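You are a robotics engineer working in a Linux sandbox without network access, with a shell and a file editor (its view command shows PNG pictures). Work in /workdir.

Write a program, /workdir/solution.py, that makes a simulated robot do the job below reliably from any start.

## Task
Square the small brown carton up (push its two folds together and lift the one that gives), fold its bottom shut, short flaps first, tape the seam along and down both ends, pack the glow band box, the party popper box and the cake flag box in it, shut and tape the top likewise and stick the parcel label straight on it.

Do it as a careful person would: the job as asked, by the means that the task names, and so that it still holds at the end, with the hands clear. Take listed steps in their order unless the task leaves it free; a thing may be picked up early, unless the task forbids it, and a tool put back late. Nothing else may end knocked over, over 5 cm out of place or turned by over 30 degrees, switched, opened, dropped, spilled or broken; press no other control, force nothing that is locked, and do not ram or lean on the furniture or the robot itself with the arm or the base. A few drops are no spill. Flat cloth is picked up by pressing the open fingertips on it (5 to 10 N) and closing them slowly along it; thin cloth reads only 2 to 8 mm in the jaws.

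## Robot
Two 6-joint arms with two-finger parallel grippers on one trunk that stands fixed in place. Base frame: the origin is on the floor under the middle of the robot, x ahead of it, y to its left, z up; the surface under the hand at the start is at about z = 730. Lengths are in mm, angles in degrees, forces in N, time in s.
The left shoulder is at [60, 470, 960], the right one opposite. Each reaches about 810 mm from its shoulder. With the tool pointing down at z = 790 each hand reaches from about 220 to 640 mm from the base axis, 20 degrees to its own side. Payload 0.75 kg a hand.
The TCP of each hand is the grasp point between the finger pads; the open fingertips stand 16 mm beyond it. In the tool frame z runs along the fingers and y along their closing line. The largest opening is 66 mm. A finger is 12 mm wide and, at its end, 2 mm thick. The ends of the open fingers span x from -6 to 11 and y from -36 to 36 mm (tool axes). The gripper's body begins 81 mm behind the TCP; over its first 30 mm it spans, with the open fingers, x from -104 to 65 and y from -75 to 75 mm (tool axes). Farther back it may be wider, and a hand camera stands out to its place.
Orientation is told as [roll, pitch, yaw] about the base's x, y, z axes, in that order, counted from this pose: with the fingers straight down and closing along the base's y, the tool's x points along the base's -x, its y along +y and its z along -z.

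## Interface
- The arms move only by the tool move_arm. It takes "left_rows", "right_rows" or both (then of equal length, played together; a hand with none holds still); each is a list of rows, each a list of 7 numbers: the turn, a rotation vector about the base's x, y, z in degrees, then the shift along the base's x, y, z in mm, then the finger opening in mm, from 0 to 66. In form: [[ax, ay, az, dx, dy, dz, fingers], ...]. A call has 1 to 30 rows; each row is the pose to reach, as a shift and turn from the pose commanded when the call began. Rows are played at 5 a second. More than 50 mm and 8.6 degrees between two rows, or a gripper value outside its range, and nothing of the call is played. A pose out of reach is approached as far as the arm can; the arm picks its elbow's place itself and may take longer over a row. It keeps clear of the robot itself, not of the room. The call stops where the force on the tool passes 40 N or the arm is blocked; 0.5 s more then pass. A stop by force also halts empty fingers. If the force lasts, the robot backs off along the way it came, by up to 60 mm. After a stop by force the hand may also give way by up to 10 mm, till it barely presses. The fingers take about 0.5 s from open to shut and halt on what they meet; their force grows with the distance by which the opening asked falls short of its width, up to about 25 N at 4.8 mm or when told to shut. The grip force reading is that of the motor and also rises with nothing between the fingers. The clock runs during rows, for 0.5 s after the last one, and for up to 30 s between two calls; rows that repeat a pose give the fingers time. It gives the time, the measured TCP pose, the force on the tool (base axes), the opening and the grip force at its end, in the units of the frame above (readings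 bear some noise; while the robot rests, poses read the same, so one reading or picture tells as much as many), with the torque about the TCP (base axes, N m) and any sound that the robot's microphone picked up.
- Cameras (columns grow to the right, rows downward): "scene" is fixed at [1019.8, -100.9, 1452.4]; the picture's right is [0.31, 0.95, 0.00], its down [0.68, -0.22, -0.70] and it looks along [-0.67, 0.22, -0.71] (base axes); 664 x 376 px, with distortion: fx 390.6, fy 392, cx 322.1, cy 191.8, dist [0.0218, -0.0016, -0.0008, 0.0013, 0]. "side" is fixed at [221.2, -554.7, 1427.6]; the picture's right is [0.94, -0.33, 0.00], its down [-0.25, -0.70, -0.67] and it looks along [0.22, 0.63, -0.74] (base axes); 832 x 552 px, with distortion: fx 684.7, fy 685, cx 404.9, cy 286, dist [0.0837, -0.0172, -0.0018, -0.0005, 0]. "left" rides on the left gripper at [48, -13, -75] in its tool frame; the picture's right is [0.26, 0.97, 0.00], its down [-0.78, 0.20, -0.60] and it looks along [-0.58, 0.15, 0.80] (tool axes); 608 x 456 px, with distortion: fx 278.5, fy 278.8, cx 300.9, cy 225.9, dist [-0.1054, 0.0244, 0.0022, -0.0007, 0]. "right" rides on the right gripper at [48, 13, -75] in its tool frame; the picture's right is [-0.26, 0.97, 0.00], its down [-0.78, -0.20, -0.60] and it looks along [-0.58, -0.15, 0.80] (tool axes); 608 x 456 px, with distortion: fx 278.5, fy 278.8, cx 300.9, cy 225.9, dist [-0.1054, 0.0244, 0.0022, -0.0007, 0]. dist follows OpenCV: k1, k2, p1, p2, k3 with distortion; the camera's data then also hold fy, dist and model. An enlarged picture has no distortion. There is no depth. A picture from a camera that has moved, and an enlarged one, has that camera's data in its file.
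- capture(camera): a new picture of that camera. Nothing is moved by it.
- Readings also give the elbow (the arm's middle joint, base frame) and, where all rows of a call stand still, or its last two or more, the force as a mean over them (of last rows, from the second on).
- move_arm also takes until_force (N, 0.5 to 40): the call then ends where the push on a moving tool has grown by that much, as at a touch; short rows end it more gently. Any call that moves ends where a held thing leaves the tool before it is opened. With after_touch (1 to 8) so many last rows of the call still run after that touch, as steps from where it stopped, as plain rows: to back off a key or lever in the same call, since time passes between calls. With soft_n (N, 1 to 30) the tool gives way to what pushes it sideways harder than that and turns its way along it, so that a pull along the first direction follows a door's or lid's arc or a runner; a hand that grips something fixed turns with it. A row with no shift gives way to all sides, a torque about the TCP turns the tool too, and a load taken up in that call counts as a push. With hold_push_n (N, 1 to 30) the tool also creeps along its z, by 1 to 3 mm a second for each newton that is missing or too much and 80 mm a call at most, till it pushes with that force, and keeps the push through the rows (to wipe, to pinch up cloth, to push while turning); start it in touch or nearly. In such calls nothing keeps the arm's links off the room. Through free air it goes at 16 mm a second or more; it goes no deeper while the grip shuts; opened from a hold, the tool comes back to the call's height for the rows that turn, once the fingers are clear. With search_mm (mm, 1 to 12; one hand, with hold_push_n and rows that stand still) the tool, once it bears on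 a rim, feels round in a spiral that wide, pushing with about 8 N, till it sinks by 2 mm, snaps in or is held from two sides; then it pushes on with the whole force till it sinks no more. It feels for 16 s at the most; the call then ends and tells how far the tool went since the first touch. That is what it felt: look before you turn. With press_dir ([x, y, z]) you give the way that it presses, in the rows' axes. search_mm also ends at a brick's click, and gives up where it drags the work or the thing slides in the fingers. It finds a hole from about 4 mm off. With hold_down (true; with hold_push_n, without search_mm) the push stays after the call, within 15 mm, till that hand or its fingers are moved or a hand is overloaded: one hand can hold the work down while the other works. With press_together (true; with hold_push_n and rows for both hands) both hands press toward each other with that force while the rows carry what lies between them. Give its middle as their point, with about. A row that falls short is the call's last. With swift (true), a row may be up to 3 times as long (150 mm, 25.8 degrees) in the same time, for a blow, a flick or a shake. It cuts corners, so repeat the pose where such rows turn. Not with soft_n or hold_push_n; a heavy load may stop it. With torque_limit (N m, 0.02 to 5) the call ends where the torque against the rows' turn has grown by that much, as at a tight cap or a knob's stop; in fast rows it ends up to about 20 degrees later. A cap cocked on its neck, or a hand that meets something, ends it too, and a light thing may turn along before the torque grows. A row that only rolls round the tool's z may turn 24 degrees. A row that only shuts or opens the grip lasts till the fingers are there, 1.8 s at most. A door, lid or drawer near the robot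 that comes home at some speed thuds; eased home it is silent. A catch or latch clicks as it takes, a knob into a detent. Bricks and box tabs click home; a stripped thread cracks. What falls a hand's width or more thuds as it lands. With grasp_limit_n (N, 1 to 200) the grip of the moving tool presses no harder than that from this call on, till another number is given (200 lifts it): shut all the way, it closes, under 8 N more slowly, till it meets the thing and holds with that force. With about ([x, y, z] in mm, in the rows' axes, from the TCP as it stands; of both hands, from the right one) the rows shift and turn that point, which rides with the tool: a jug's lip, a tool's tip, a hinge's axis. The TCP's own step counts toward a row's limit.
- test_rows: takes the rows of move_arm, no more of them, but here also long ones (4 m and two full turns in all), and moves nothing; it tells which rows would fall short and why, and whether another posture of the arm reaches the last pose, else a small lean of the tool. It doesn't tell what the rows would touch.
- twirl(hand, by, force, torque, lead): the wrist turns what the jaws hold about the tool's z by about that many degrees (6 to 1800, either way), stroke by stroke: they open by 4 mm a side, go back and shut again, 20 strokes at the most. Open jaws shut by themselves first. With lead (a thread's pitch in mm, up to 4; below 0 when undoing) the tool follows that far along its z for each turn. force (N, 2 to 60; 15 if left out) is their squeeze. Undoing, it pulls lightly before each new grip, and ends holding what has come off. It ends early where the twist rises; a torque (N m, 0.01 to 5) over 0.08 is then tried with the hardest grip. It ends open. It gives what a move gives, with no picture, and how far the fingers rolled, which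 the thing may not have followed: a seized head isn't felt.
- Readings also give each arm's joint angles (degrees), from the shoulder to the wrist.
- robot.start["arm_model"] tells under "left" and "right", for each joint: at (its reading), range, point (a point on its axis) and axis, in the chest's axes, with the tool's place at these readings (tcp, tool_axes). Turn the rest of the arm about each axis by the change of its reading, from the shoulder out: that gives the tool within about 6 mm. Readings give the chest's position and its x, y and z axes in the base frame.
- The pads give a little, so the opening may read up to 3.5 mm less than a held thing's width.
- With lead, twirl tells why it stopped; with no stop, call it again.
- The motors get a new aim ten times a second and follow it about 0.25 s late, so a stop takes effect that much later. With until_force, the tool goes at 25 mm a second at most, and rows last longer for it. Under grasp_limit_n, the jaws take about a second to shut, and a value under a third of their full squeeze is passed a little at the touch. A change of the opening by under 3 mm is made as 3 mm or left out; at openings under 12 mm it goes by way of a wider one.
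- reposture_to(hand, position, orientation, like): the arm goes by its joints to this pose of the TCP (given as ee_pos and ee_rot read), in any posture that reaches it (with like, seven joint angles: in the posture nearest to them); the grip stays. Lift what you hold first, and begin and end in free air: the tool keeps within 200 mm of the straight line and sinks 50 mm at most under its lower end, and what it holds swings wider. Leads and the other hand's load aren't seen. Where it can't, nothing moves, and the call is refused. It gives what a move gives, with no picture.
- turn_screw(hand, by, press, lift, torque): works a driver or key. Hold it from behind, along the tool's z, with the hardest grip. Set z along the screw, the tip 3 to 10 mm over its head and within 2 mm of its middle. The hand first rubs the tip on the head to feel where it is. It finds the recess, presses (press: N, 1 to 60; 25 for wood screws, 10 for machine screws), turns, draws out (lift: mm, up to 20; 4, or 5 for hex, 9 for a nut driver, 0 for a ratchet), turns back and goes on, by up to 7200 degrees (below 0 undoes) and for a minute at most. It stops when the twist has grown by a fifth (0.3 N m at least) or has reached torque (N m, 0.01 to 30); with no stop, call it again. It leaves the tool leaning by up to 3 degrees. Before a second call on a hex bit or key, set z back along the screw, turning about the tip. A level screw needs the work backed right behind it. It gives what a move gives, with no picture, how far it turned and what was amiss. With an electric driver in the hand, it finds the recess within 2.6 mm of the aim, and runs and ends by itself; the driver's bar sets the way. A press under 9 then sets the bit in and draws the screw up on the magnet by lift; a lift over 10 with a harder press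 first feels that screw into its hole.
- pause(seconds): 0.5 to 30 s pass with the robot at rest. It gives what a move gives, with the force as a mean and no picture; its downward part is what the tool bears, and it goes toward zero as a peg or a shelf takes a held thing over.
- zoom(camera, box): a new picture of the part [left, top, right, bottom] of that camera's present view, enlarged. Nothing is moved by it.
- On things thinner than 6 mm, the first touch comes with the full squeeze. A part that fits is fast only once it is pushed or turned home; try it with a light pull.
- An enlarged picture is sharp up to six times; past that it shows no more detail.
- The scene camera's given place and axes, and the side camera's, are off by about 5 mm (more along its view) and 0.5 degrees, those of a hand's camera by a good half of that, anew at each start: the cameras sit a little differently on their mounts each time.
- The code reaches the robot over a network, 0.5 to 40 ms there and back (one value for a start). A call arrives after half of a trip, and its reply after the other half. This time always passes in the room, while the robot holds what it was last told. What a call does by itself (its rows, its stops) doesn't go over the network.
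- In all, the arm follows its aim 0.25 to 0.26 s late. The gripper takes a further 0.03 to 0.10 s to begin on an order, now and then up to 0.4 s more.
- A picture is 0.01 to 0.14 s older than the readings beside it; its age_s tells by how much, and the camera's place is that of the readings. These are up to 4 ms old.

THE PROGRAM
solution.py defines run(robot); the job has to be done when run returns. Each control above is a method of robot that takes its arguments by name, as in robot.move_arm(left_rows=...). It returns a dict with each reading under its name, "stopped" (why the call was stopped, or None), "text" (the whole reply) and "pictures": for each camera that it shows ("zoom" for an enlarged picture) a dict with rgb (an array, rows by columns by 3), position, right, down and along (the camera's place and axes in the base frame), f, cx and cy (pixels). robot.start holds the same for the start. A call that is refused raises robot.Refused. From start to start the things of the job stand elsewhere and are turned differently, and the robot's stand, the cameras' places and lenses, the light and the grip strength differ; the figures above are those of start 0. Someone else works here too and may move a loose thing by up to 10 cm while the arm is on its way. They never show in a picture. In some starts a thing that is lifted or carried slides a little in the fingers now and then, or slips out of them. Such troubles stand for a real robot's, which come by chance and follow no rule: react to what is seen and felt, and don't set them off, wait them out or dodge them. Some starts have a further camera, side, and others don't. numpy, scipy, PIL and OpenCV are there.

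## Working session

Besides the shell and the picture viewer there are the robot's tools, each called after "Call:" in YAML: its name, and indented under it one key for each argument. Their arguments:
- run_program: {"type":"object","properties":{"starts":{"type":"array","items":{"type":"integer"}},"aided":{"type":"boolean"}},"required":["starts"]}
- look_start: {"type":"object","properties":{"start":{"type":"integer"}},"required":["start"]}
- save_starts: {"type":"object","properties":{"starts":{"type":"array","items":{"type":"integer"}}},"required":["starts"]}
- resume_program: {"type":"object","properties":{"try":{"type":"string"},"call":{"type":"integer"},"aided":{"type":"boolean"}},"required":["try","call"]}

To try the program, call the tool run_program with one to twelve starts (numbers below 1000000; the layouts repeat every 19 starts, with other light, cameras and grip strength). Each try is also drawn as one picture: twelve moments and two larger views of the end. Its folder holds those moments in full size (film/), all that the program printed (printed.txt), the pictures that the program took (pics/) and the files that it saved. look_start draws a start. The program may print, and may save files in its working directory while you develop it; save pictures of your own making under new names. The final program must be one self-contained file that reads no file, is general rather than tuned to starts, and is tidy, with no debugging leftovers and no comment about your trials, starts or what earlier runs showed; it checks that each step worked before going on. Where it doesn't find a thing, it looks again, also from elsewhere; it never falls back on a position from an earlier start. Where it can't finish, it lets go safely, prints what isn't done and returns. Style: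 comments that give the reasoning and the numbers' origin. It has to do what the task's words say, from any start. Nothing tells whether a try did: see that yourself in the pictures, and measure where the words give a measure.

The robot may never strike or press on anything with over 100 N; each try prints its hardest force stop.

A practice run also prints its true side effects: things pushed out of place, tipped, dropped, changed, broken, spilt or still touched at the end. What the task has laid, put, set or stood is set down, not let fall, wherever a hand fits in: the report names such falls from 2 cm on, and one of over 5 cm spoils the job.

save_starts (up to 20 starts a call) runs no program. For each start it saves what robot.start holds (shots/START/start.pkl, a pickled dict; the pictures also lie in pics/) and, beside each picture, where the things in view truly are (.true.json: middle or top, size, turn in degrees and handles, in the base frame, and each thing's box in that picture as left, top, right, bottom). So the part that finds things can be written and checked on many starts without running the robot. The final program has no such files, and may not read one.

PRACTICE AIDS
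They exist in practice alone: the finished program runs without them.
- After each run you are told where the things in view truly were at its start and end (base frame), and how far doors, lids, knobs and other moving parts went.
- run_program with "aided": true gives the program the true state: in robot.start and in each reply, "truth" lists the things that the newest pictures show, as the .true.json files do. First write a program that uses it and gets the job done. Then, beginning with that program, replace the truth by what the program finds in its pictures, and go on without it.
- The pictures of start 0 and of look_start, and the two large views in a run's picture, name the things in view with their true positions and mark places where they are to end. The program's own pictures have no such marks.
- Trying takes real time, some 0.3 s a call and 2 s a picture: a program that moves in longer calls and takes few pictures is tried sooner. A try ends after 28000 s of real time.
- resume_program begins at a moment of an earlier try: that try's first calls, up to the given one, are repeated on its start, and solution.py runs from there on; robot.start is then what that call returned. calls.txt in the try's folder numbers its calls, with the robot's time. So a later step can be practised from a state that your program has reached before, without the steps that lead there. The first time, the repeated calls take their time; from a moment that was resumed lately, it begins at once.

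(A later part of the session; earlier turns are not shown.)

```bash
cd /workdir; sed -n 420,720p w/job.py
```

```text
        self.settle(*HANDS)
        for _ in range(3):
            self.move([at(0, low)], step=4)
            slack += np.clip((self.error('right') - self.error('left')) @ start.u / 2, -1, 2.5)
        self.move([at(k, height) for k in np.linspace(0, 1, 15)] + [at(1, end + 15)], step=20)
        self.move([at(1, end - 1), at(1, end - 1, 0, 0), at(1, end, 7 + slack, 0), at(1, end, 15, 0, 15)], step=4)
        self.move([at(1, end, 30, 0, 45), at(1, end, 45, 0, 110)])
        self.see_turned(goal)

    def see_turned(self, goal):
        self.carton = goal
        self.see_carton()
        if self.carton.lying != goal.lying:
            raise Trouble('the carton has not turned')

    def stand_up(self):
        if self.carton.lying:
            if self.carton.shear < 70:
                self.square()
            self.roll(Carton(SPOT - 15 * X, 81.), (-12, 35), 915)

    def turn_over(self):
        if not self.carton.lower:
            self.roll(Carton((470, 10), 90., lying=True, lower=90.), (-48, 12), 895)
        if self.carton.lying:
            self.set_upright()

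    def set_upright(self):
        start, goal = self.carton, Carton(SPOT + 10 * X, 85., lower=90.)

        def at(k, opening, lift=0., back=0., up=0.):
            M = Rz(start.az + k * (goal.az - start.az) - 90) @ Ry(90 * k)
            c = vec(*(start.place + k * (goal.place - start.place)), TABLE + lift + 78.5 * cos(90 * k) + 52 * sin(90 * k))
            R = M @ lean(0, 59)
            return {h: (c + M @ vec(-110, s * 111.7, 20) - back * R[:, 2] + up * Z, R, opening) for h, s in SIDE.items()}

        self.arrive(at(0, 40, back=55, up=30))
        self.maybe = [start, goal]
        self.move([at(0, 40, back=50), at(0, 40)], step=12)
        self.settle(*HANDS)
        self.move([at(0, 0), at(0, 0), at(0, 0)], grasp_limit_n=200)
        self.move([at(k, 0, 18) for k in np.linspace(0, 1, 13)], step=15)
        self.move([at(1, 0, -1)], step=5)
        self.move([at(1, 40, -1)] * 3 + [at(1, 40, up=50)], step=15)
        self.see_turned(goal)

    def shove(self, place, by):
        """Slide and turn the shut carton between the pads of two fingers. Both hands reach it only
        while the line between them lies within 45 degrees of the robot's y."""
        def at(c, line, out, force=0., up=0.):
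            stop = {}
            for h, s in SIDE.items():
                side, pad = s * heading(line), (1, s * 33, 16)
                R = tool(-sin(33) * side - cos(33) * Z, heading(line))
                stop[h] = (*tip(c + out * side + (32 + up) * Z, R, pad), 66, wrench(-force * side, R @ pad))
            return stop

        for _ in range(6):
            start = self.carton
            quarters = int(np.ceil(((42 if by >= 0 else 48) - start.az) / 90))
            line, half = start.az + 90 * quarters, (113.5, 78.5)[quarters % 2]
            part, end = np.clip(by, min(0, 45 - line), max(0, 135 - line)), vec(*place[:2], start.c[2])
            self.arrive(at(start.c, line, half + 15, 0, 40))
            self.maybe = [start.but(az=start.az + k * part) for k in (0, .5, 1)]
            self.move([at(start.c, line, half + 12)], step=20)
            self.move([at(start.c, line, half, 7)], step=6)
            self.move([at(start.c + k * (end - start.c), line + k * part, half, 7) for k in np.linspace(0, 1, 10)], step=20, twist=5)
            self.move([at(end, line + part, half), at(end, line + part, half + 10), at(end, line + part, half + 8, 0, 40)], step=12)
            self.see_carton(place=end, az=start.az + part)
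            by -= self.carton.az - start.az
            if abs(by) < 5 and norm(self.carton.place - place[:2]) < 20:
                self.note('carton', self.carton.but(az=self.carton.az % 180))
                return
        raise Trouble('the carton does not turn')

    def turn_round(self):
        self.shove(SPOT, 264 - self.carton.az)

    # ------------------------------------------------------------ flaps

    def fold_short(self):
        carton, u = self.carton, self.carton.u
        deepest = 130 if carton.lower else 135

        def at(angle, reach, tilt, out=0., up=0.):
            stop = {}
            for h, s in SIDE.items():
                place = carton.c + s * u * (111.7 + out - reach * sin(angle) + 1.75 * cos(angle)) \
                    + Z * (46.2 + up + reach * cos(angle) + 1.75 * sin(angle))
                stop[h] = (*tip(place, tool(-s * sin(tilt) * u - cos(tilt) * Z, u), (0, -s * 35, 16)), 66)
            return stop

        self.arrive(at(0, 55, 15, 25, 50))
        self.move([at(0, 55, 15, 15)])
        self.settle(*HANDS)
        self.move([at(a, np.interp(a, [0, 60], [55, 38]), np.interp(a, [60, 135], [15, 22]))
                   for a in [*range(0, 121, 15), deepest]] + [at(deepest, 38, 22)] * 5, step=8)
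        self.move([at(a, 38, 20) for a in (120, 100, 80, 60)] + [at(30, 70, 15, 20, 60)], step=15)
        self.see_carton(upper=(62, carton.upper[1], 62, carton.upper[3]))
        if min(self.carton.upper[::2]) < 45:
            raise Trouble('a short flap has not stayed down')

    def shut(self):
        def edge(h, inward, up=0., out=0., force=0., folded=0., flap_force=0., over=None):
            across, R, outer = flap_hand(h, carton.az, 56, folded)
            normal, hinge = across * cos(folded) + Z * sin(folded), carton.c + 50.3 * Z + 76.7 * across
            place = hinge + SIDE[h] * (110 + out) * carton.u + (up - 1) * Z - inward * across
            opening = 66 if over is None else min(66, (hinge - place) @ normal - 10.25 - over)
            contact = vec(15.2, -outer * (opening / 2 + 12), -17)
            push = wrench(-force * Z, R @ contact) + wrench(-flap_force * normal, R @ vec(0, outer * opening / 2, 0))
            return {h: (*tip(place, R, contact), opening, push)}

        def both(*where, **how):
            return {**edge('left', *where, **how), **edge('right', *where, **how)}

        def withdraw(h):
            (p, R), opening = self.goal(h), self.grip[h]
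            self.move([{h: (p + 5 * Z, R, opening + 12, 0 * Z)}, {h: (p + 8 * Z - 65 * R[:, 2], R, opening + 16)}], step=10)
            self.shift(h, 60 * Z)

        def near(angle, force=0., up=0.):
            across, R, _ = flap_hand('right', carton.az, 22, (angle - 90) * .6)
            normal = across * cos(angle) + Z * sin(angle)
            place = carton.c - 35 * carton.u + across * (76.7 - 52 * sin(angle)) + Z * (50.3 + 52 * cos(angle) + up)
            return {'right': (*tip(place + 1.75 * normal, R, (7, 0, 16)), 0, -force * unit(normal + Z))}

        def far(angle, force=0., out=0., up=0.):
            across, R, outer = flap_hand('left', carton.az, 35, 0, far=True)
            normal, reach = across * cos(angle) + Z * sin(angle), np.interp(angle, [0, 90], [55, 43])
            place = carton.c + 80 * carton.u + across * (76.7 - reach * sin(angle)) + Z * (50.3 + reach * cos(angle) + up)
            return {'left': (*tip(place + (1.75 + out) * normal, R, (7, outer * 33, 16)), 66, -force * normal)}

        carton = self.carton
        upright = carton.upper[3] < 45
        if upright:
            self.arrive(both(54, 46, 50))
            self.move([both(54, 46, 3), both(74, 44)], step=15)
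            self.settle(*HANDS)
            self.move([both(74, 10, force=3), both(74, 0, force=7), both(74, 0, force=13)], step=6)
            self.move([both(74, force=13, folded=a, flap_force=np.interp(a, [0, 40], [1, 3]), over=np.interp(a, [0, 40, 62], [0, 5, 10]))
                       for a in (10, 20, 30, 40, 50, 56, 62)], step=6, twist=4)
            withdraw('right')
            self.see_carton(['right'], upper=(88, carton.upper[1], 86, 60))
            carton = self.carton
            if carton.upper[3] < 40:
                raise Trouble('the near flap has not come down')
        self.approach(near(55, up=50))
        self.move([near(55, up=10)], step=25)
        self.move([near(60, 3), near(72, 7)], step=5)
        if upright:
            withdraw('left')
        self.move([near(80, 10), near(90, 20)], step=5)
        self.note('carton', carton.but(upper=(90, carton.upper[1], 90, 90)))
        self.approach(far(-10, 0, 20, 50))
        self.move([far(-10, 0, 15)], step=25)
        self.move([far(a, np.interp(a, [0, 40, 90], [1, 6, 14])) for a in range(0, 91, 10)], step=6)
        self.move([hold_stop(carton, 0, 20, 35), near(90), near(90, up=20)], step=8)
        self.shift('right', 70 * Z - 70 * carton.u)
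        self.move([hold_stop(carton, 0, 20)])
        self.see_carton(['right'], upper=(90, 90, 90, 90))
        if min(self.carton.upper[1::2]) < 75:
            raise Trouble('the long flaps are not shut')

    # ------------------------------------------------------------ tape

    def wind(self, tool_down_to):
        """Turn the wrist with the gun hanging under the upright tool, where its weight keeps it on its stop."""
        q = solve('right', vec(370, -400, 1030), DOWN)
        for roll in (self.aim['right'][5], tool_down_to):
            self.travel({'right': np.r_[q[:5], roll]})

    def take_gun(self):
        h = 'right'
        for _ in range(3):
            seen = self.see('tape gun', h, self.things['tape gun'].yaw)
            gun = reachable_gun(seen)
            p, R = gun_grasp(gun)
            self.approach({h: (p + 70 * Z, R, 66)})
            if not self.still_there('tape gun', h):
                continue
            if not self.gun_astray and (self.gun_home is None or norm(seen.centre - self.gun_home.centre) > 35):
                self.gun_home = seen
            self.gun_astray, self.put_back[h] = True, self.put_gun
            self.move([{h: (p + 35 * Z, R, 50)}, {h: (p,)}], step=12)
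            self.settle(h)
            self.move([{h: (p, R, 0)}] * 5, grasp_limit_n=14)
            if 17 < self.width(h) < 29:
                self.held_gun = HeldGun.hanging(HeldGun.STOP)
                self.load[h], self.room['tape gun'] = self.held_gun.balls(), []
                try:
                    self.move([{h: (gun_grasp(gun, a)[0] + 10 * Z,)} for a in (10, 20, 30, 40, 55)], step=12)
                    self.move([{h: ()}] * 3 + [{h: (gun_grasp(gun, 70)[0] + 10 * Z,)}], step=12, grasp_limit_n=200)
                    self.shift(h, 50 * Z - 40 * unit((p - shoulder(h)) * (X + Y)))
                    if self.width(h) > 17:
                        return
                except Dropped:
                    pass
                self.load[h] = None
                self.note('tape gun', gun)
            self.move([{h: (None, None, 50)}] * 3)
            self.shift(h, 70 * Z)
        raise Trouble('the tape gun can not be picked up')

    def put_gun(self):
        h, home, gun = 'right', self.gun_home, reachable_gun(self.gun_home)
        p, R = gun_grasp(gun, 55)
        for tries_left in (2, 1, 0):
            self.wind(solve(h, p, R)[5])
            self.approach({h: (p + 60 * Z, R, 0)})
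            self.move([{h: (p + 25 * Z,)}] + [{h: (gun_grasp(gun, a)[0],)} for a in range(50, -1, -10)], step=11)
            self.settle(h)
            self.move([{h: (None, None, 50)}] * 3)
            self.load[h] = None
            self.shift(h, 90 * Z)
            self.note('tape gun', gun)
            seen = self.see('tape gun', h, gun.yaw)
            if norm(seen.centre - home.centre) < 30 and abs(wrap(seen.yaw - home.yaw)) < 20:
                self.gun_astray = False
                return
            if tries_left:
                self.take_gun()
        raise Trouble('the tape gun is not back in its place')

    def tape_half(self):
        if norm(self.carton.place - SPOT[:2]) > 40 or abs(self.carton.az - 84) > 10:
            self.let_go()
            self.see_carton()
            self.shove(SPOT, 84 - self.carton.az)
        carton = self.carton
        if not self.push['left'].any():
            self.arrive(hold_stop(carton, 65))
            self.move([hold_stop(carton, 12), hold_stop(carton, 0, 5), hold_stop(carton, 0, 20)], step=6)
            self.note('carton', carton.but(upper=(90, 90, 90, 90)))
        self.take_gun()
        for _ in range(3):
            if not self.aim_gun() or self.strip():
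                break
        self.put_gun()
        self.go('left', self.goal('left')[0] + 3 * Z, push=0 * Z, step=6)
        self.shift('left', 70 * Z)
        tape = tape_along(self.see_carton(), self.carton)
        if tape[8:12].all():
            self.note('carton', self.carton.but(upper=(90, 90, 90, 90), taped=True))
        if not tape[7:14].all():
            raise Trouble('the tape has not stuck all the way')

    def gun_at(self, along, up, slope, force=0 * Z, az=None, aside=0.):
        """The roller's axis so far along the seam and over the carton's upper face, bound for the right end."""
        carton = self.carton
        roller = carton.c + along * carton.u + aside * carton.v + (52.5 + up) * Z
        return gun_stop(self.held_gun, roller, (az or carton.az) + 180, slope, force)

    def aim_gun(self):
        h, ready = 'right', self.gun_at(-90, 50, 15)
        if self.aim[h][5] < 60:
            self.wind(solve(h, *ready[h][:2])[5])
        self.approach(ready)
        self.move([ready])
        seen = fit_held_gun([self.picture(k) for k in HANDS], self.pose(h))
        if seen and seen.hang > 42:
            self.held_gun = HeldGun.hanging(seen.hang, 0, *(seen.centre @ seen.R)[::2])
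        return seen and seen.hang > 42

    def strip(self):
        h, at, u = 'right', self.gun_at, self.carton.u
        square = min(self.carton.az + self.carton.shear - 90, 95)
        self.move([at(15, 40, 15)], step=25)
        self.settle(h)
        self.heard = []
        self.move([at(15, 12, 15), at(15, -10, 15, -7 * Z)], step=4)
        self.move([at(-104, -10, 15, -7 * Z)], step=6)
        on_top = self.heard.count('rip') > 2 and 'snap' not in self.heard
        self.move([at(-112, 2, 15, -6 * Z), at(-138.5, 5, 12)], step=4, twist=3)
        wall = -125.5
        for aside in (-3, -17, 11):
            self.move([at(wall - 13, -11, 5, 0 * u, square, aside)], step=4, twist=3)
            self.heard = []
            for _ in range(4):
                self.move([{**at(wall, -11, 5, 9 * u, square, aside), 'left': (None, None, None, -20 * Z - 4 * u)}], step=3)
                p, R = self.pose(h)
                off = (p + R @ self.held_gun.at(Gun.ROLLER) - self.carton.c) @ u - wall
                wall += min(off, 4)
                if abs(off) < 1.5:
                    break
            self.move([at(wall, -56, 5, 9 * u, square, aside)], step=4)
            on_wall = self.heard.count('rip') > 1
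            self.move([{**at(wall - 10, -56, 5, 0 * u, square, aside), 'left': (None, None, None, -20 * Z)}], step=8)
            if on_wall or not on_top:
                break
        self.move([at(wall - 110, -20, 10, az=min(self.carton.az, 84))], step=8)
        self.shift(h, 40 * u + 90 * Z)
        return on_top and on_wall

    # ------------------------------------------------------------ packing

    def spread(self):
        carton = self.carton

        def at(out, z):
            return {h: (*tip(carton.c + s * out * carton.v + z * Z, lean(carton.az + 90 + 90 * s, 30), (2, 0, 16)), 0)
                    for h, s in SIDE.items()}
```

```bash
cd /workdir; sed -n 720,980p w/job.py
```

```text
                    for h, s in SIDE.items()}

        self.arrive(at(58, 155))
        self.move([at(60, 100)], step=15)
        self.move([at(75, 100), at(100, 98), at(100, 98), at(100, 98)], step=6)
        self.move([at(60, 100), at(60, 155)], step=15)
        self.see_carton(upper=(0, -8, 0, -8))
        if max(self.carton.upper[1::2]) > 10:
            raise Trouble('a long flap leans into the carton')

    def off_the_stand(self, h, p, R):
        """The tool, leant away from the robot as far as it takes to reach a place next to its stand. The robot
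        keeps 12 mm off the stand by its own readings. A light box tips by that much as the jaws close."""
        axis = np.cross(R[:, 1], Z)
        for away in range(0, 21, 4):
            leant = turn(away * np.sign(axis[1]) * axis) @ R
            q = solve(h, p, leant)
            if q is None or gaps(np.vstack([arm_balls(h, o, 66) for o in (q, q - self.offset[h])]), self.room['stand']) > 17 + 4 * self.again:
                break
        return leant

    def sink(self, h, p):
        """Lower the tool to a place in short stages; False if a finger lands on something."""
        most = max(self.error(h)[2], 0) + 4.5 + 2 * self.again
        for left in (12, 6, 0):
            self.go(h, p + left * Z, step=8)
            if self.error(h)[2] > most:
                return False
        return True

    def pushing(self, name, h, far):
        """The room and the way for pushing a box so far along its own x, with the shut fingers on its end."""
        box = self.things[name]
        ahead = np.sign(far) * box.R[:, 0]

        def way(roll, tilt, aside):
            R = turn(np.cross(ahead, Z) * tilt) @ lean(box.yaw + roll, 0)
            end = box.centre - (box.half[0] + 7) * ahead + aside * box.R[:, 1]
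            stops = [{h: (*tip(end + gone * ahead - back * R[:, 2], R), 0)} for gone, back in
                     ((-9, 65), (-9, 30), (-9, 0), (abs(far), 0), (abs(far) - 8, 0), (abs(far) - 8, 30), (abs(far) - 8, 65))]
            return min(self.ease(stops, without=('table', name)), 8) - abs(aside) / 2, stops

        return max(itertools.starmap(way, itertools.product((90, 270, 0, 180), (20, 0, 35, 50), (0, 5, -5))), key=lambda option: option[0])

    def pick_box(self, name, h, pitch, ahead, roll):
        """Take a box across its width. Returns the place of its middle in the tool's axes."""
        length, width, height = BOXES[name]
        opening, others = min(66, width + 20), self.blocks('table', name, *BOARDS)
        boards = [self.things[board] for board in BOARDS if board in self.things]
        hull = np.array(lattice(np.linspace(-1, 1, 13) * (length / 2 - 6), (6 - width / 2, width / 2 - 6), (-6, 3, 12), 6), float)

        def facing(box):
            options = [(solve(h, box.centre + 20 * Z, lean(az, pitch)), az) for az in (box.yaw, box.yaw + 180)]
            return min(options, key=lambda o: 999 if comfort(h, o[0]) < 0 else abs(o[0][5] - roll))[1]

        def grasp(box):
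            p = box.centre + (height / 2 - 1) * Z - ahead * heading(facing(box))
            return p, self.off_the_stand(h, p, lean(facing(box), pitch))

        def clear(*shifts):
            return gaps(np.array([moved(hull, box.centre + by, box.R) for by in shifts]), others).min() > -3

        def room(far):
            there = box.moved(far * box.R[:, 0], np.eye(3))
            if far and (not clear(there.centre - box.centre) or
                        any(within(board, box.centre) and not within(board, there.centre, -12) for board in boards)):
                return -99
            p, R = grasp(there)
            return min(self.ease([{h: (p + up * Z, R, opening)} for up in (0, 15, 30, 45)], blocks=others),
                       self.pushing(name, h, far)[0] + 2 if far else 7, 7) - abs(far) / 20

        def put_back():
            self.approach({h: (p + aside + 60 * Z, R, 0)})
            self.move([{h: (p + aside,)}] + [{h: (None, None, 66)}] * 3 + [{h: (p + aside + 60 * Z,)}], step=8)
            self.load[h] = None
            self.note(name, box.moved(aside, np.eye(3)))

        self.put_back[h] = put_back
        for _ in range(4):
            box = self.see(name, h, facing(self.things[name]) + 180)
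            far = 0 if room(0) > 1 else max((0, *range(-125, -19, 15), *range(20, 126, 15)), key=room)
            if far:
                stops = self.pushing(name, h, far)[1]
                self.approach(stops[0])
                self.move(stops[1:], step=8)
                self.note(name, box.moved(far * box.R[:, 0], np.eye(3)))
                continue
            p, R = grasp(box)
            self.approach({h: (p + 50 * Z, R, 66)})
            self.go(h, p + 30 * Z, g=opening)
            self.settle(h)
            if not self.still_there(name, h) or not self.sink(h, p):
                self.go(h, p + 70 * Z)
                continue
            self.go(h, g=0, grasp_limit_n=12)
            self.go(h)
            if abs(self.width(h) - width) < 6:
                level = lean(facing(box), pitch)
                middle = (box.centre - p) @ level
                spine = np.array(lattice(np.linspace(-1, 1, 7) * (length / 2 - 20), [0], [0], 27), float)
                self.load[h], self.room[name] = moved(spine, middle, level.T @ box.R), []
                aside = max((by * box.R[:, 1] for by in (0, 35, -35)), key=lambda by: clear(*(by + up * Z for up in (12, 36, 60))))
                try:
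                    self.move([{h: (p + by,)} for by in (12 * Z, 12 * Z + aside, 170 * Z + aside)], step=20)
                    if self.width(h) > width - 8:
                        return middle
                except Dropped:
                    pass
                self.load[h] = None
                self.note(name, box)
            self.move([{h: (None, None, 66)}] * 3)
            self.shift(h, 60 * Z)
        raise Trouble(f'the {name} can not be picked up')

    def pack(self, name):
        h, along, across, tilt, pitch, ahead = self.PACKING[name]
        (length, width, height), carton = BOXES[name], self.carton
        inside = turn(-tilt * carton.u) @ lean(carton.az + 90 + 90 * SIDE[h], pitch)
        if not self.room[name] and lies_inside(name, self.see_carton(steep=True), self.carton):
            return
        middle = self.pick_box(name, h, pitch, ahead, solve(h, carton.c + along * carton.u + 100 * Z, inside)[5])
        floor = TABLE + 9 + width / 2 * abs(sin(tilt)) + height / 2 * cos(tilt)
        clear = np.clip(along, length / 2 - 95, 95 - length / 2)

        def at(shift, up, opening=0):
            return {h: (*tip(vec(*carton.place, floor + up) + shift * carton.u + across * carton.v, inside, middle), opening)}

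        self.arrive(at(clear, 185))
        self.move([at(clear, 55)], step=15)
        self.move([at(along, 50), at(along, 0)], step=8)
        self.move([at(along, 0, width + 8)] * 3)
        self.load[h] = None
        self.move([at(along, 25, width + 8), at(clear, 35, width + 8), at(clear, 185, width + 8)], step=12, grasp_limit_n=200)
        if not lies_inside(name, self.see_carton(steep=True), self.carton):
            raise Trouble(f'the {name} is not in the carton')

    # ------------------------------------------------------------ label

    def label_places(self, carton):
        """The free edge's place and the label's direction for a label lengthwise on either long flap."""
        for side in (1, -1):
            for az in (carton.az + 180, carton.az):
                for shift in (0, 15):
                    yield carton.c + 52.5 * Z + side * 32 * carton.v - (57 + shift) * heading(az), az

    def laying_room(self, carton, edge, az, grasp, flipped):
        way = [label_stop(edge, az, grasp, along, up, 0, 18) for along, up in (self.LAY[0], self.LAY[-1])]
        way.append(label_stop(edge, az, grasp, 14, 8, 10, 18, back=35))
        if any(q is None or q[4] < 14 for q in (solve('left', *stop['left'][:2]) for stop in way)):
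            return -99
        dabs = [{**way[1], **dab_stop(edge + reach * heading(az), 0)} for reach in (62, 97)]
        dabs += [dab_stop(edge + reach * heading(az), 50) for reach in (17, 97)]
        return min(self.ease(way + dabs, flipped, ('carton',)), self.ease(way, flipped, blocks=carton.blocks(), fingers=False) + 10)

    def laying(self, carton, grasp, flipped):
        """The room, the free edge's place and the label's direction for the best way to lay it."""
        options = [(min(15, self.laying_room(carton, *place, grasp, flipped)), *place) for place in self.label_places(carton)]
        return max(options, key=lambda option: option[0])

    def label_plan(self, label):
        edge, plans = label.at((-57, 0, 0)), []
        cartons = [self.carton] + [self.carton.but(place=place, az=az) for place in ((365, -15), (380, 10), (410, -20))
                                   for az in (47, 60, 75, 90, 110)]
        skews = [side * skew for skew in (15, 30, 45, 52, 60, 70) for side in (1, -1)]
        for skew, roll, flipped in itertools.product([0] + skews, (90, -90), (['left'], [])):
            grasp = skew, roll
            way = [label_stop(edge, label.yaw, grasp, *stop) for stop in ((-20, 60), (-20, 6), *self.PEEL)]
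            room = min(self.ease(way, flipped, ('label feeder',)), 15)
            if room > 3 and min(solve('left', *stop['left'][:2])[4] for stop in way) > 14:
                for carton in cartons:
                    cost = abs(skew) / 15 + (carton is not self.carton) * (3 + abs(carton.az - self.carton.az) / 30)
                    plans.append((min(room, self.laying(carton, grasp, flipped)[0]) - cost, grasp, flipped, carton))
                if max(plan[0] for plan in plans) > 8:
                    break
        if not plans:
            raise Trouble('the label is out of reach')
        return max(plans, key=lambda plan: plan[0])[1:]

    def take_label(self):
        h = 'left'
        label = self.see('label feeder', h, 90).label()
        for tries_left in (2, 1, 0):
            grasp, flipped, carton = self.label_plan(label)
            if carton is self.carton or not tries_left:
                break
            self.shove(carton.place, carton.az - self.carton.az)

        def at(*how):
            return label_stop(label.at((-57, 0, 0)), label.yaw, grasp, *how)

        def put_back():
            self.approach(at(*self.PEEL[-1], 0), flipped)
            self.load[h] = None
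            self.move([at(*stop, 0) for stop in self.PEEL[::-1]] + [at(*self.PEEL[0])] * 3 + [at(-20, 6), at(-20, 60)], step=6)

        self.arrive(at(-20, 60), flipped, 'label feeder')
        self.move([at(-20, 6), at(-10, 6)], step=10)
        self.settle(h)
        self.move([at(*self.PEEL[0])], step=6)
        self.move([at(*self.PEEL[0], 0)] * 4)
        self.move([at(*stop, 0) for stop in self.PEEL], step=6)
        if fit_label([self.picture(h)], label, 5):
            raise Trouble('the label has stayed on the feeder')
        p, R = self.goal(h)
        droop = [p + (reach + 10) * heading(label.yaw) - reach * .65 * Z + side * heading(label.yaw + 90)
                 for reach in (30, 60, 90) for side in (-20, 20)]
        self.load[h] = np.c_[(np.array(droop) - p) @ R, np.full(6, 22)]
        self.pinch, self.put_back[h] = (grasp, flipped), put_back

    def see_label(self):
        _, edge, az = self.laying(self.carton, *self.pinch)
        return fit_label(self.see_carton(steep=True), Block(edge + 57 * heading(az), Rz(az), (114, 76, .2)), 24)

    def stick_label(self):
        h = 'left'
        laid = self.load[h] is None and self.see_label()
        if self.load[h] is None and not laid:
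            self.take_label()
        grasp, flipped = self.pinch
        edge, az = (laid.at((-57, 0, 0)), laid.yaw) if laid else self.laying(self.carton, grasp, flipped)[1:]

        def at(along, up, opening=0, back=0.):
            return label_stop(edge, az, grasp, along, up, opening, 18, back)

        def over(reach, up, force=0.):
            return dab_stop(edge + reach * heading(az), up, force)

        def dab(reach):
            self.move([over(reach, 12), over(reach, 0, 3), over(reach, 0, 8), over(reach, 12)], step=6)

        if not laid:
            self.arrive(at(*self.LAY[0]), flipped)
            self.move([at(*self.LAY[1])], step=10)
            self.settle(h)
            self.load[h] = None
            self.move([at(*stop) for stop in self.LAY[2:]], step=4)
        self.approach(over(97, 50))
        dab(97)
        dab(62)
        if not laid:
            self.move([at(14, 8, 10)] * 3 + [at(14, 8, 10, 35)], step=4)
            self.move([at(14, 50, 10, 90)], step=15)
        dab(17)
        self.move([over(17, 50)])
        laid = self.see_label()
        if not laid or abs(wrap(laid.yaw - self.carton.az, 180)) > 6:
            raise Trouble('the label does not lie straight on the carton')


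def run(robot):
    packer = Packer(robot)
    steps = packer.steps()
    for k, (name, step) in enumerate(steps):
        if not packer.attempt(name, step):
            with contextlib.suppress(Trouble):
                packer.let_go()
            print('Not done: ' + ', '.join(name for name, _ in steps[k:]))
            return
    print('The parcel is packed, taped and labelled.')
```

```bash
cd /workdir; cat w/eye.py; cat w/dev2.py
```

```text
# ---------------------------------------------------------------- cameras

# Outline of the open fingers in the left hand camera's picture; the right one is its mirror image.
FINGERS = [[(0, 148), (218, 131), (224, 170), (88, 456), (0, 456)],
           [(376, 200), (395, 178), (608, 278), (608, 456), (410, 456)]]


def rotation(M):
    """The rotation nearest to a matrix of rounded numbers."""
    U, _, V = np.linalg.svd(M)
    return U @ V


class View:
    """A picture with its camera: place p, axes R (right, down, along) and lens."""

    def __init__(self, name, picture, readings):
        self.name, self.rgb, self.readings = name, picture['rgb'], readings
        self.p = np.array(picture['position'], float)
        self.R = rotation(np.column_stack([picture[axis] for axis in ('right', 'down', 'along')]))
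        self.focal = vec(picture['f'], picture.get('fy', picture['f']))
        self.centre = vec(picture['cx'], picture['cy'])
        self.dist = np.array(picture.get('dist', np.zeros(5)), float)
        self.free = np.ones(self.rgb.shape[:2], np.uint8)
        if name in HANDS:
            for outline in FINGERS:
                cv2.fillPoly(self.free, [np.int32([(x if name == 'left' else 604 - x, y) for x, y in outline])], 0)
            self.free[148:, -5:] = 0

    def bend(self, flat):
        """Lens distortion, as in OpenCV."""
        k1, k2, p1, p2, k3 = self.dist
        x, y = flat[..., 0], flat[..., 1]
        r = x * x + y * y
        radial = 1 + r * (k1 + r * (k2 + r * k3))
        return np.stack([x * radial + 2 * p1 * x * y + p2 * (r + 2 * x * x),
                         y * radial + p1 * (r + 2 * y * y) + 2 * p2 * x * y], -1)

    def project(self, points):
        """Pixels of points; those behind the camera land far outside the picture."""
        local = (points - self.p) @ self.R
        flat = np.clip(local[..., :2] / np.maximum(local[..., 2:], 1e-3), -2.5, 2.5)
        return self.bend(flat) * self.focal + self.centre

    def flatten(self, pixels):
        """Pixels as points of the ideal picture plane at distance 1."""
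        flat = bent = (np.asarray(pixels, float) - self.centre) / self.focal
        for _ in range(12):
            flat = flat + bent - self.bend(flat)
        return flat

    def rays(self, pixels):
        flat = self.flatten(pixels)
        return np.concatenate([flat, np.ones_like(flat[..., :1])], -1) @ self.R.T

    def hide(self, balls):
        """Leave out what lies behind these balls (x, y, z, radius)."""
        for pixel, local, radius in zip(self.project(balls[:, :3]), (balls[:, :3] - self.p) @ self.R, balls[:, 3] + 6):
            if local[2] > radius and norm(local) < 2.2 * local[2]:
                cv2.circle(self.free, np.int32(pixel), int(self.focal[0] * radius * norm(local) / local[2] ** 2) + 1, 0, -1)

    def on_level(self, pixels, z):
        rays = self.rays(pixels)
        return self.p + rays * ((z - self.p[2]) / rays[..., 2:])


class Rig:
    """Where the hand cameras truly are: joint offsets (6), mount shift (3) and mount turn (3) for each arm."""

    # Expected size of these errors: the readings lie 2 to 6 degrees off, mostly at the wrist,
    # and a hand camera about 3 mm and 0.3 degrees.
    SPREAD = vec(.5, .5, .7, 2, 2, 2, 1.8, 1.8, 1.8, .2, .2, .2)
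    # What such a model leaves unexplained in a single picture (mm, degrees).
    SLACK = vec(.6, .6, .6, .08, .08, .08)

    def __init__(self, views):
        self.mount, self.error = {}, {h: np.zeros(12) for h in HANDS}
        for view in views:
            p, R = forward(view.name, view.readings[view.name])
            self.mount[view.name] = (view.p - p) @ R, R.T @ view.R

    def camera(self, h, reading, error):
        p, R = forward(h, reading + error[:6])
        return p + R @ (self.mount[h][0] + error[6:9]), R @ turn(error[9:]) @ self.mount[h][1]

    def place(self, view):
        view.p, view.R = self.camera(view.name, view.readings[view.name], self.error[view.name])
        return view

    def misfit(self, view, error):
        p, R = self.camera(view.name, view.readings[view.name], error)
        return np.r_[view.p - p, rotvec(view.R @ R.T)] / self.SLACK

    def fit(self, views):
        """Bundle adjustment on features of the room. Returns the number of sightings that agree, per hand."""
        point, shot, flat = feature_tracks(views)
        count, focal = len(views), views[0].focal[0]
        for round_, blur in enumerate([30, 20, 20, 10, 10, 5, 5, 3, 3, 2, 1.5, 1, 1, .7, .7, .7]):
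            p, R = np.array([v.p for v in views])[shot], np.array([v.R for v in views])[shot]
            if round_ in (0, 2, 4, 6):
                points = triangulate(point, p, np.einsum('nij,nj->ni', R, np.c_[flat, np.ones(len(flat))]))
            arm = points[point] - p
            local = np.einsum('nji,nj->ni', R, arm)
            ahead = local[:, 2] > 60
            depth = np.where(ahead, local[:, 2], 1e3)[:, None]
            miss = (local[:, :2] / depth - flat) * focal
            size = np.linalg.norm(miss, axis=1)
            weight = (ahead / np.hypot(1, size / blur) / max(.5, blur / 2))[:, None]
            by_local = np.concatenate([np.tile(np.eye(2), (len(flat), 1, 1)), -(local[:, :2] / depth)[:, :, None]], 2)
            by_point = np.einsum('nij,nkj->nik', by_local * (focal * weight / depth)[:, :, None], R)
            by_camera = np.concatenate([-by_point, np.radians(np.cross(by_point, arm[:, None]))], 2)
            A, B, miss = blocks(by_camera, shot, count), blocks(by_point, point, len(points)), (miss * weight).ravel()

            # The points are eliminated (Schur complement); cameras and arm errors remain.
            own = np.zeros((len(points), 3, 3))
            np.add.at(own, point, np.einsum('nij,nik->njk', by_point, by_point))
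            own += np.eye(3) * (1e-3 * (round_ < 6) * np.trace(own, axis1=1, axis2=2)[:, None, None] + 1e-6)
            loose, both = blocks(np.linalg.inv(own), np.arange(len(points)), len(points)), A.T @ B
            ties, tied = self.ties(views)
            normal, slope = ties.T @ ties, ties.T @ tied
            normal[:6 * count, :6 * count] += (A.T @ A - both @ loose @ both.T).toarray()
            slope[:6 * count] += A.T @ miss - both @ (loose @ (B.T @ miss))
            step = -np.linalg.solve(normal, slope)
            points -= (loose @ (B.T @ miss + both.T @ step[:6 * count])).reshape(-1, 3)
            for view, move in zip(views, step[:6 * count].reshape(-1, 6)):
                view.p, view.R = view.p + move[:3], turn(move[3:]) @ view.R
            for h, change in zip(HANDS, step[6 * count:].reshape(2, 12)):
                self.error[h] = self.error[h] + change
        names = np.array([v.name for v in views])[shot]
        return {h: int((ahead & (size < 1) & (names == h)).sum()) for h in HANDS}

    def ties(self, views):
        """Linearised residuals that tie each camera to its arm, and the arm errors to zero."""
        n = 6 * len(views)
        ties, tied = np.zeros((n + 24, n + 24)), np.zeros(n + 24)
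        for k, view in enumerate(views):
            rows, first, error = slice(6 * k, 6 * k + 6), n + 12 * HANDS.index(view.name), self.error[view.name]
            tied[rows] = self.misfit(view, error)
            ties[rows, rows] = np.diag(1 / self.SLACK)
            ties[rows, first:first + 12] = np.transpose([self.misfit(view, error + d) - tied[rows] for d in np.eye(12) * .01]) / .01
        ties[n:, n:] = np.diag(1 / np.tile(self.SPREAD, 2))
        tied[n:] = ties[n:, n:] @ np.concatenate([self.error[h] for h in HANDS])
        return ties, tied


def blocks(values, columns, count):
    """A sparse matrix with one of the given blocks in each block row."""
    rows, width = values.shape[1:]
    return sparse.bsr_matrix((values, columns, np.arange(len(values) + 1)), (rows * len(values), width * count)).tocsr()


def triangulate(point, origins, rays):
    """Where the rays of each point meet; parallel rays give a point across the room."""
    rays = rays / np.linalg.norm(rays, axis=1, keepdims=True)
    across = np.eye(3) - rays[:, :, None] * rays[:, None]
    A, b = np.zeros((point.max() + 1, 3, 3)), np.zeros((point.max() + 1, 3))
    np.add.at(A, point, across + 3e-4 * np.eye(3))
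    np.add.at(b, point, np.einsum('nij,nj->ni', across, origins) + 3e-4 * (origins + 2500 * rays))
    return np.linalg.solve(A, b[:, :, None])[:, :, 0]


def feature_tracks(views):
    """SIFT features seen in three pictures or more: for each sighting its track, picture and ideal place."""
    sift, flats, looks = cv2.SIFT_create(1800, contrastThreshold=.012, enable_precise_upscale=True), [], []
    for view in views:
        keys, look = sift.detectAndCompute(cv2.cvtColor(view.rgb, cv2.COLOR_RGB2GRAY), view.free)
        flats.append(view.flatten([key.pt for key in keys]))
        looks.append(np.sqrt(look / (look.sum(1, keepdims=True) + 1e-6)))
    first, pairs = np.cumsum([0] + [len(f) for f in flats]), []
    for i in range(len(views)):
        for j in range(i):
            apart = 1 - looks[i] @ looks[j].T
            each, mate = np.arange(len(apart)), apart.argmin(1)
            best, mutual = apart[each, mate], apart.argmin(0)[mate] == each
            apart[each, mate] = 9
            clear = np.flatnonzero(mutual & (best < .62 * apart.min(1)))
            if len(clear) >= 14:
                agree = cv2.findEssentialMat(flats[i][clear], flats[j][mate[clear]], np.eye(3), cv2.RANSAC, .999, 1 / 280)[1]
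                if agree is not None and agree.sum() >= 12:
                    pairs += [(first[i] + k, first[j] + mate[k]) for k in clear[agree.ravel() > 0]]
    if not pairs:
        raise Trouble('the hand cameras show nothing to calibrate on')
    graph = sparse.coo_matrix((np.ones(len(pairs)), tuple(np.transpose(pairs))), (first[-1], first[-1]))
    track, shot = connected_components(graph, directed=False)[1], np.repeat(np.arange(len(views)), np.diff(first))
    sightings = np.bincount(track)
    pictures = np.bincount(np.unique(track * len(views) + shot) // len(views))
    good = ((sightings >= 3) & (pictures == sightings))[track]
    return np.unique(track[good], return_inverse=True)[1], shot[good], np.concatenate(flats)[good]


# ================= development harness (not part of the final program)
import pickle, os, sys, time, copy, traceback
_log=open('log.txt','w') if os.getcwd().startswith('/workdir/runs') else sys.stdout
def log(*a): _log.write(' '.join(str(x) for x in a)+'\n'); _log.flush()
def F(v,n=0): return str(np.round(np.asarray(v,float),n).tolist()).replace('.0,',',').replace('.0]',']').replace(', ',',')
class Spy:
    def __init__(s,robot): s.robot=robot; s.Refused=robot.Refused; s.start=robot.start; s.n=0; s.tr={}; s.fresh={}; s.shots=0; s.t0=time.time(); s.take(robot.start)
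    def take(s,r):
        s.new={t['name'].replace('small brown ',''):t for t in r.get('truth',[])}
        for k,t in s.new.items():
            o=s.tr.get(k)
            if o and 'carton' not in k and P.__dict__.get('step',0)<13 and 'size' in t and norm(vec(*t['centre'])-o['centre'])>25 and not any(v is not None for v in P.load.values()): log(f'#{s.n}   moved',k,o['centre'],t['centre'],t['yaw'])
        s.tr.update(s.new)
    def __getattr__(s,name):
        def call(**a):
            r=getattr(s.robot,name)(**a); s.n+=1; s.take(r)
            if name in('capture','zoom'): s.shots+=1; return r
            if r['stopped']: log(f'#{s.n} STOPPED',r['stopped'][:90])
            if 'out of reach' in r['text']: log(f'#{s.n} STOPPED short',re.search(r'\w+ hand out of reach.*',r['text']).group()[:170])
            if name=='reposture_to' and P.__dict__.get('step',0): log(f'#{s.n} jump',a['hand'])
            f=sys._getframe(1)
            while f and f.f_code.co_name in('call','play','move','go','shift','<lambda>'): f=f.f_back
            s.where=f'{f.f_code.co_name}:{f.f_lineno}'
            return r
        return call
FITS=[]; TRACE=open('trace.txt','w') if _log is not sys.stdout else open(os.devnull,'w')
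_play=Arms.play
def play(self,rows,**k):
    n=len(self.heard); before=dict(self.sent),{h:self.reading(h) for h in HANDS}
    try:
        _play(self,rows,**k)
        for h in rows[0]: LAGS.append(dict(h=h,where=S.where,step=P.step,sent=self.sent[h],read=self.reading(h),sense=self.sense[h],aim=self.aim[h],trim=self.trim[h],push=self.push[h],load=self.load[h] is not None,sent0=before[0][h],read0=before[1][h],rows=np.array([r[h][0] for r in rows[-4:]]),n=len(rows)))
    finally:
        L=self.last; TRACE.write(f"#{S.n} {S.where} "+' '.join(f"{h[0]} p={F(self.pose(h)[0])} e={F(self.error(h),1)} F={F(L[h+'_contact_force'])} w={L[h+'_width']}" for h in rows[0])+' '+' '.join(self.heard[n:])+'\n'); TRACE.flush()
Arms.play=play
_picture=Watcher.picture
def picture(self,h):
    v=_picture(self,h); v.truth=S.new; v.index=S.shots; v.call=S.n; v.state=dict(step=P.step,tool={k:self.pose(k) for k in HANDS},width={k:self.width(k) for k in HANDS},room=copy.copy(self.room)); SHOTS.append(v)
    for k in range(26*0,len(SHOTS)-(40 if P.step==0 else 14)):
        if not isinstance(SHOTS[k],dict): SHOTS[k]=bare(SHOTS[k])
    return v
Watcher.picture=picture; SHOTS=[]
def bare(v):
    if isinstance(v,dict): return v
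    d=dict(v.__dict__); d.pop('rgb'); d['free']=cv2.imencode('.png',d['free'])[1]; return {k:x for k,x in d.items() if not k.startswith('_')}
def plain(o):
    if isinstance(o,(Block,Carton,Rig)): return ('obj',type(o).__name__,plain(o.__dict__))
    if isinstance(o,dict): return {k:plain(v) for k,v in o.items()}
    if isinstance(o,(list,tuple)): return type(o)(plain(v) for v in o)
    return o
def live(o):
    if isinstance(o,tuple) and len(o)==3 and isinstance(o[0],str) and o[0]=='obj': x=object.__new__(globals()[o[1]]); x.__dict__.update(live(o[2])); return x
    if isinstance(o,dict): return {k:live(v) for k,v in o.items()}
    if isinstance(o,(list,tuple)): return type(o)(live(v) for v in o)
    return o
def true_thing(name,T):
    t=T.get({'tape gun':'red tape gun'}.get(name,name))
    if not t: return None
    if name=='tape gun': return Gun(t['centre'],Rz(t['yaw']))
    if name=='label feeder':
        return Feeder(vec(*t['centre'][:2],776.5),Rz(t['yaw']+90))
    return Block(t['centre'],Rz(t['yaw']),t['size'])
def true_carton(T,guess):
    t=T.get('carton')
    if not t: return None
    az=guess.az+wrap(t['yaw']-guess.az,180); c=vec(*t['centre']); u,v=heading(az),heading(az-90)
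    a=[T[k]['now'] for k in('carton right wall','carton left wall') if k in T]+[180-T[k]['now'] for k in('carton back wall',) if k in T]; a=a[0] if a else guess.shear
    if t['tilt']<45 or t['tilt']>135:
        lower=guess.lower; g=guess.but(lying=True,az=az,shear=a if not lower else 90.,place=c-(75*cos(a)*u if not lower else 0))
    else:
        s=np.sign((guess.c-c)@v); e=1 if s>0 else -1; own=heading(t['yaw']+180)
        g=guess.but(lying=False,az=az,place=c+s*(1.75+75*sin(a))*v-75*cos(a)*own,shear=a if (own@u)*s>0 else 180-a)
    up=list(guess.upper); ends='top' if guess.lower else 'bottom'
    for k,f in T.items():
        if k.endswith(ends+' flap') and not g.lying:
            d=vec(*f['centre'])-g.c; short='left' in k or 'right' in k
            up[(0 if d@u>0 else 2) if short else (1 if d@v>0 else 3)]=f['now']
    return g.but(upper=up)
HPRY=10.3
def true_held(T,pose):
    t=T.get('red tape gun')
    if not t: return None
    p,R=pose; c=(t['centre']-p)@R; d=(vec(*t['centre'])-t['handles'][0])@R
    return HeldGun(c,Ry(-atan2(d[2],d[0]))@Rx(180)@Rz(-atan2(d[1],np.hypot(d[0],d[2]))-HPRY))
def merged(views):
    T={}
    for v in views: T.update(v.truth)
    return T
def tell(o):
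    if o is None: return 'None'
    if isinstance(o,Carton): return f"{F(o.place,1)} az {o.az:.1f} sh {o.shear:.0f} {F(o.upper)}"
    if isinstance(o,HeldGun): return f"{F(o.centre,1)} hang {o.hang:.1f} pry {-np.degrees(np.arcsin(o.R[1,0])):.1f}"
    return f"{F(o.centre,1)} yaw {o.yaw:.1f}"
REAL={k:globals().get(k) for k in('find_things','fit_carton','fit_thing','stays','fit_held_gun')}
USE=set(REAL); _strangers=strangers
def strangers(views,things): return DRY_OTHERS if DRY else _strangers(views,things)
DRY_OTHERS=[]
def record(kind,views,guess,true,*args,name=''):
    FITS.append(plain(dict(kind=kind,name=name,views=[v.index for v in views],guess=guess,true=true,step=P.step,call=S.n,pose=P.pose('right'))))
    got=None
    if REAL[kind] and not DRY:
        t=time.time(); got=REAL[kind](*args); t=time.time()-t
    if DRY: log(f'#{S.n} {name or kind[4:]}',tell(guess))
    else:
        W=got if kind!='fit_held_gun' or not got else HeldGun(args[1][0]+args[1][1]@got.centre,args[1][1]@got.R)
        log(f'#{S.n} {name or kind[4:]} v{views[-1].index}',tell(got),f'r{rating(name or ("carton" if kind=="fit_carton" else "tape gun"),views,W):.2f}' if got else '','| true',tell(true),f'{t:.0f}s' if t>2 else '')
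    return got if kind in USE and not DRY else true
def fit_carton(views,guess): return record('fit_carton',views,guess,guess if DRY else true_carton(merged(views[-2:]),guess),views,guess)
def fit_thing(name,views,guess,boards): return record('fit_thing',views,guess,guess if DRY else true_thing(name,merged(views[-1:])),name,views,guess,boards,name=name)
def fit_held_gun(views,pose): return record('fit_held_gun',views,P.held_gun,P.held_gun if DRY else true_held(merged(views),pose),views,pose)
def stays(name,views,thing):
    T=merged(views); t=true_carton(T,thing) if name=='carton' else true_thing(name,T)
    FITS.append(plain(dict(kind='stays',name=name,views=[v.index for v in views],guess=thing,true=t,step=P.step,call=S.n)))
    if DRY: return True
    got=REAL['stays'](name,views,thing); off=norm(t.centre-thing.centre) if t else 0
    if not got or off>12: log(f'#{S.n} stays',name,got,f'true off {off:.0f}',f'r{rating(name,views,slide(views,COLOURS[name],thing,9,3)):.2f}')
    return got
_he=height_error
def height_error(views):
    if DRY: return 0.
    e=_he(views); log('   height error',e); return e
_tape=tape_along
def tape_along(views,carton):
    if DRY: return np.ones(15,bool)
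    t=_tape(views,carton); log('   tape',''.join('.#'[int(x)] for x in t)); return t
def find_things(views):
    T=S.tr; out={k:true_thing(k,T) for k in(*BOXES,'tape gun','label feeder','order board','tape gun board')}
    out['carton']=true_carton(T,Carton((400,0),90.,True,2.)); g=out['glow band box']
    if out['tape gun'] is None: out['tape gun']=Gun(vec(*g.at((59.5,-120,0))[:2],768),g.R)
    if out['tape gun board'] is None: out['tape gun board']=Block(vec(*g.at((60.5,-90,0))[:2],734.5),g.R,(350,240,9))
    g=out['party popper box']
    if out['label feeder'] is None: out['label feeder']=Feeder(vec(*g.at((0,141,0))[:2],776.5),g.R@Rz(90))
    if out['order board'] is None: out['order board']=Block(vec(*g.at((0,40,0))[:2],734.5),g.R,(160,340,9))
    FITS.append(plain(dict(kind='find_things',views=[v.index for v in views],true=out)))
    pass
    if REAL['find_things'] and not DRY:
        got=REAL['find_things'](views)
        log('  ',*[f'{k[:6]}:'+(F((got[k].centre-out[k].centre)[:2]) if k in got else 'MISSING') for k in out])
        if 'find_things' in USE: return got
    return out
Carton.taped=False
def print(*a):
    e=sys.exc_info()[1]
    if DRY and e: raise e
    log('TROUBLE',f'#{S.n}',*a,*([[f'{f.name}:{f.lineno}' for f in traceback.extract_tb(e.__traceback__)][1:]] if e else []))
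    if not DRY: dump()
_inside,_label=lies_inside,fit_label
def lies_inside(name,views,carton):
    if DRY: return True
    r=_inside(name,views,carton); log('   inside',r); return r
def fit_label(views,guess,reach):
    if DRY: return guess if reach>9 else None
    r=_label(views,guess,reach); t=[x for k,x in merged(views).items() if 'label' in k and 'feeder' not in k]
    log('   label',tell(r),'guess',tell(guess),r and f"r{support(views,('white',),*outline(r)).mean():.2f}",[(x['centre'],x['yaw'],x.get('tilt')) for x in t]); return r
DRY=False; RESUME=None; UNTIL=99; STATES={}
KEYS={}; LAGS=[]
def dump(): pickle.dump(KEYS,open('keys.pkl','wb')); pickle.dump(dict(lags=LAGS,states=STATES,fits=FITS,shots=plain([bare(v) for v in SHOTS])),open('state.pkl','wb'))
def run(robot):
    global P,S
    P=Packer.__new__(Packer); P.load={}; S=Spy(robot); S.where=''; Packer.__init__(P,S); first=0
    if robot.start['clock']>1:
        import glob
        key=lambda r:np.r_[r['left_joint angles'],r['right_joint angles']]
        for f in sorted(glob.glob('/workdir/runs/*/keys.pkl'))[::-1]:
            c=[(np.abs(q-key(robot.start)).max()+abs(t-robot.start['clock'])/20,k) for k,(t,q) in pickle.load(open(f,'rb')).items()]
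            if min(c)[0]<1.5 and os.path.dirname(f)!=os.getcwd() and (not RESUME or any(r in f for r in RESUME)): break
        else: log('no state'); return
        d=pickle.load(open(f.replace('keys','state'),'rb'))['states']; first=min(c)[1]; log('resumed',f,first,round(min(c)[0],2))
        S.n,S.tr,state=d[first]; P.__dict__.update(live(state)); STAND[:]=state.get('STAND',0); STATES.update({k:v for k,v in d.items() if k<first})
        KEYS.update({k:v for k,v in pickle.load(open(f,'rb')).items() if k<first})
    try:
        for k,(name,step) in list(enumerate(P.steps()))[first:UNTIL]:
            P.step=k; P.STAND=STAND.copy(); STATES[k]=copy.deepcopy((S.n,S.tr,plain({a:b for a,b in P.__dict__.items() if a not in('robot','last','put_back')})))
            KEYS[k]=(P.last['clock'],np.r_[P.last['left_joint angles'],P.last['right_joint angles']])
            log(f'== {k} {name} at call {S.n}, {time.time()-S.t0:.0f}s',__import__('resource').getrusage(0).ru_maxrss//1024,'MB')
            if not P.attempt(name,step): P.let_go(); raise Trouble('gave up')
            if not DRY: dump()
        STATES[k+1]=copy.deepcopy((S.n,S.tr,plain({a:b for a,b in P.__dict__.items() if a not in('robot','last','put_back')})))
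        KEYS[k+1]=(P.last['clock'],np.r_[P.last['left_joint angles'],P.last['right_joint angles']])
        log(f'== done at call {S.n}, {time.time()-S.t0:.0f}s')
    except Exception as e: log('FAILED',f'#{S.n}',repr(e),[f'{f.name}:{f.lineno}' for f in traceback.extract_tb(e.__traceback__)][1:]) if not isinstance(e,Stopped) else log('FAILED',f'#{S.n}',[f'{f.name}:{f.lineno}' for f in traceback.extract_tb(e.__traceback__)][1:])
    if not DRY: dump()
```

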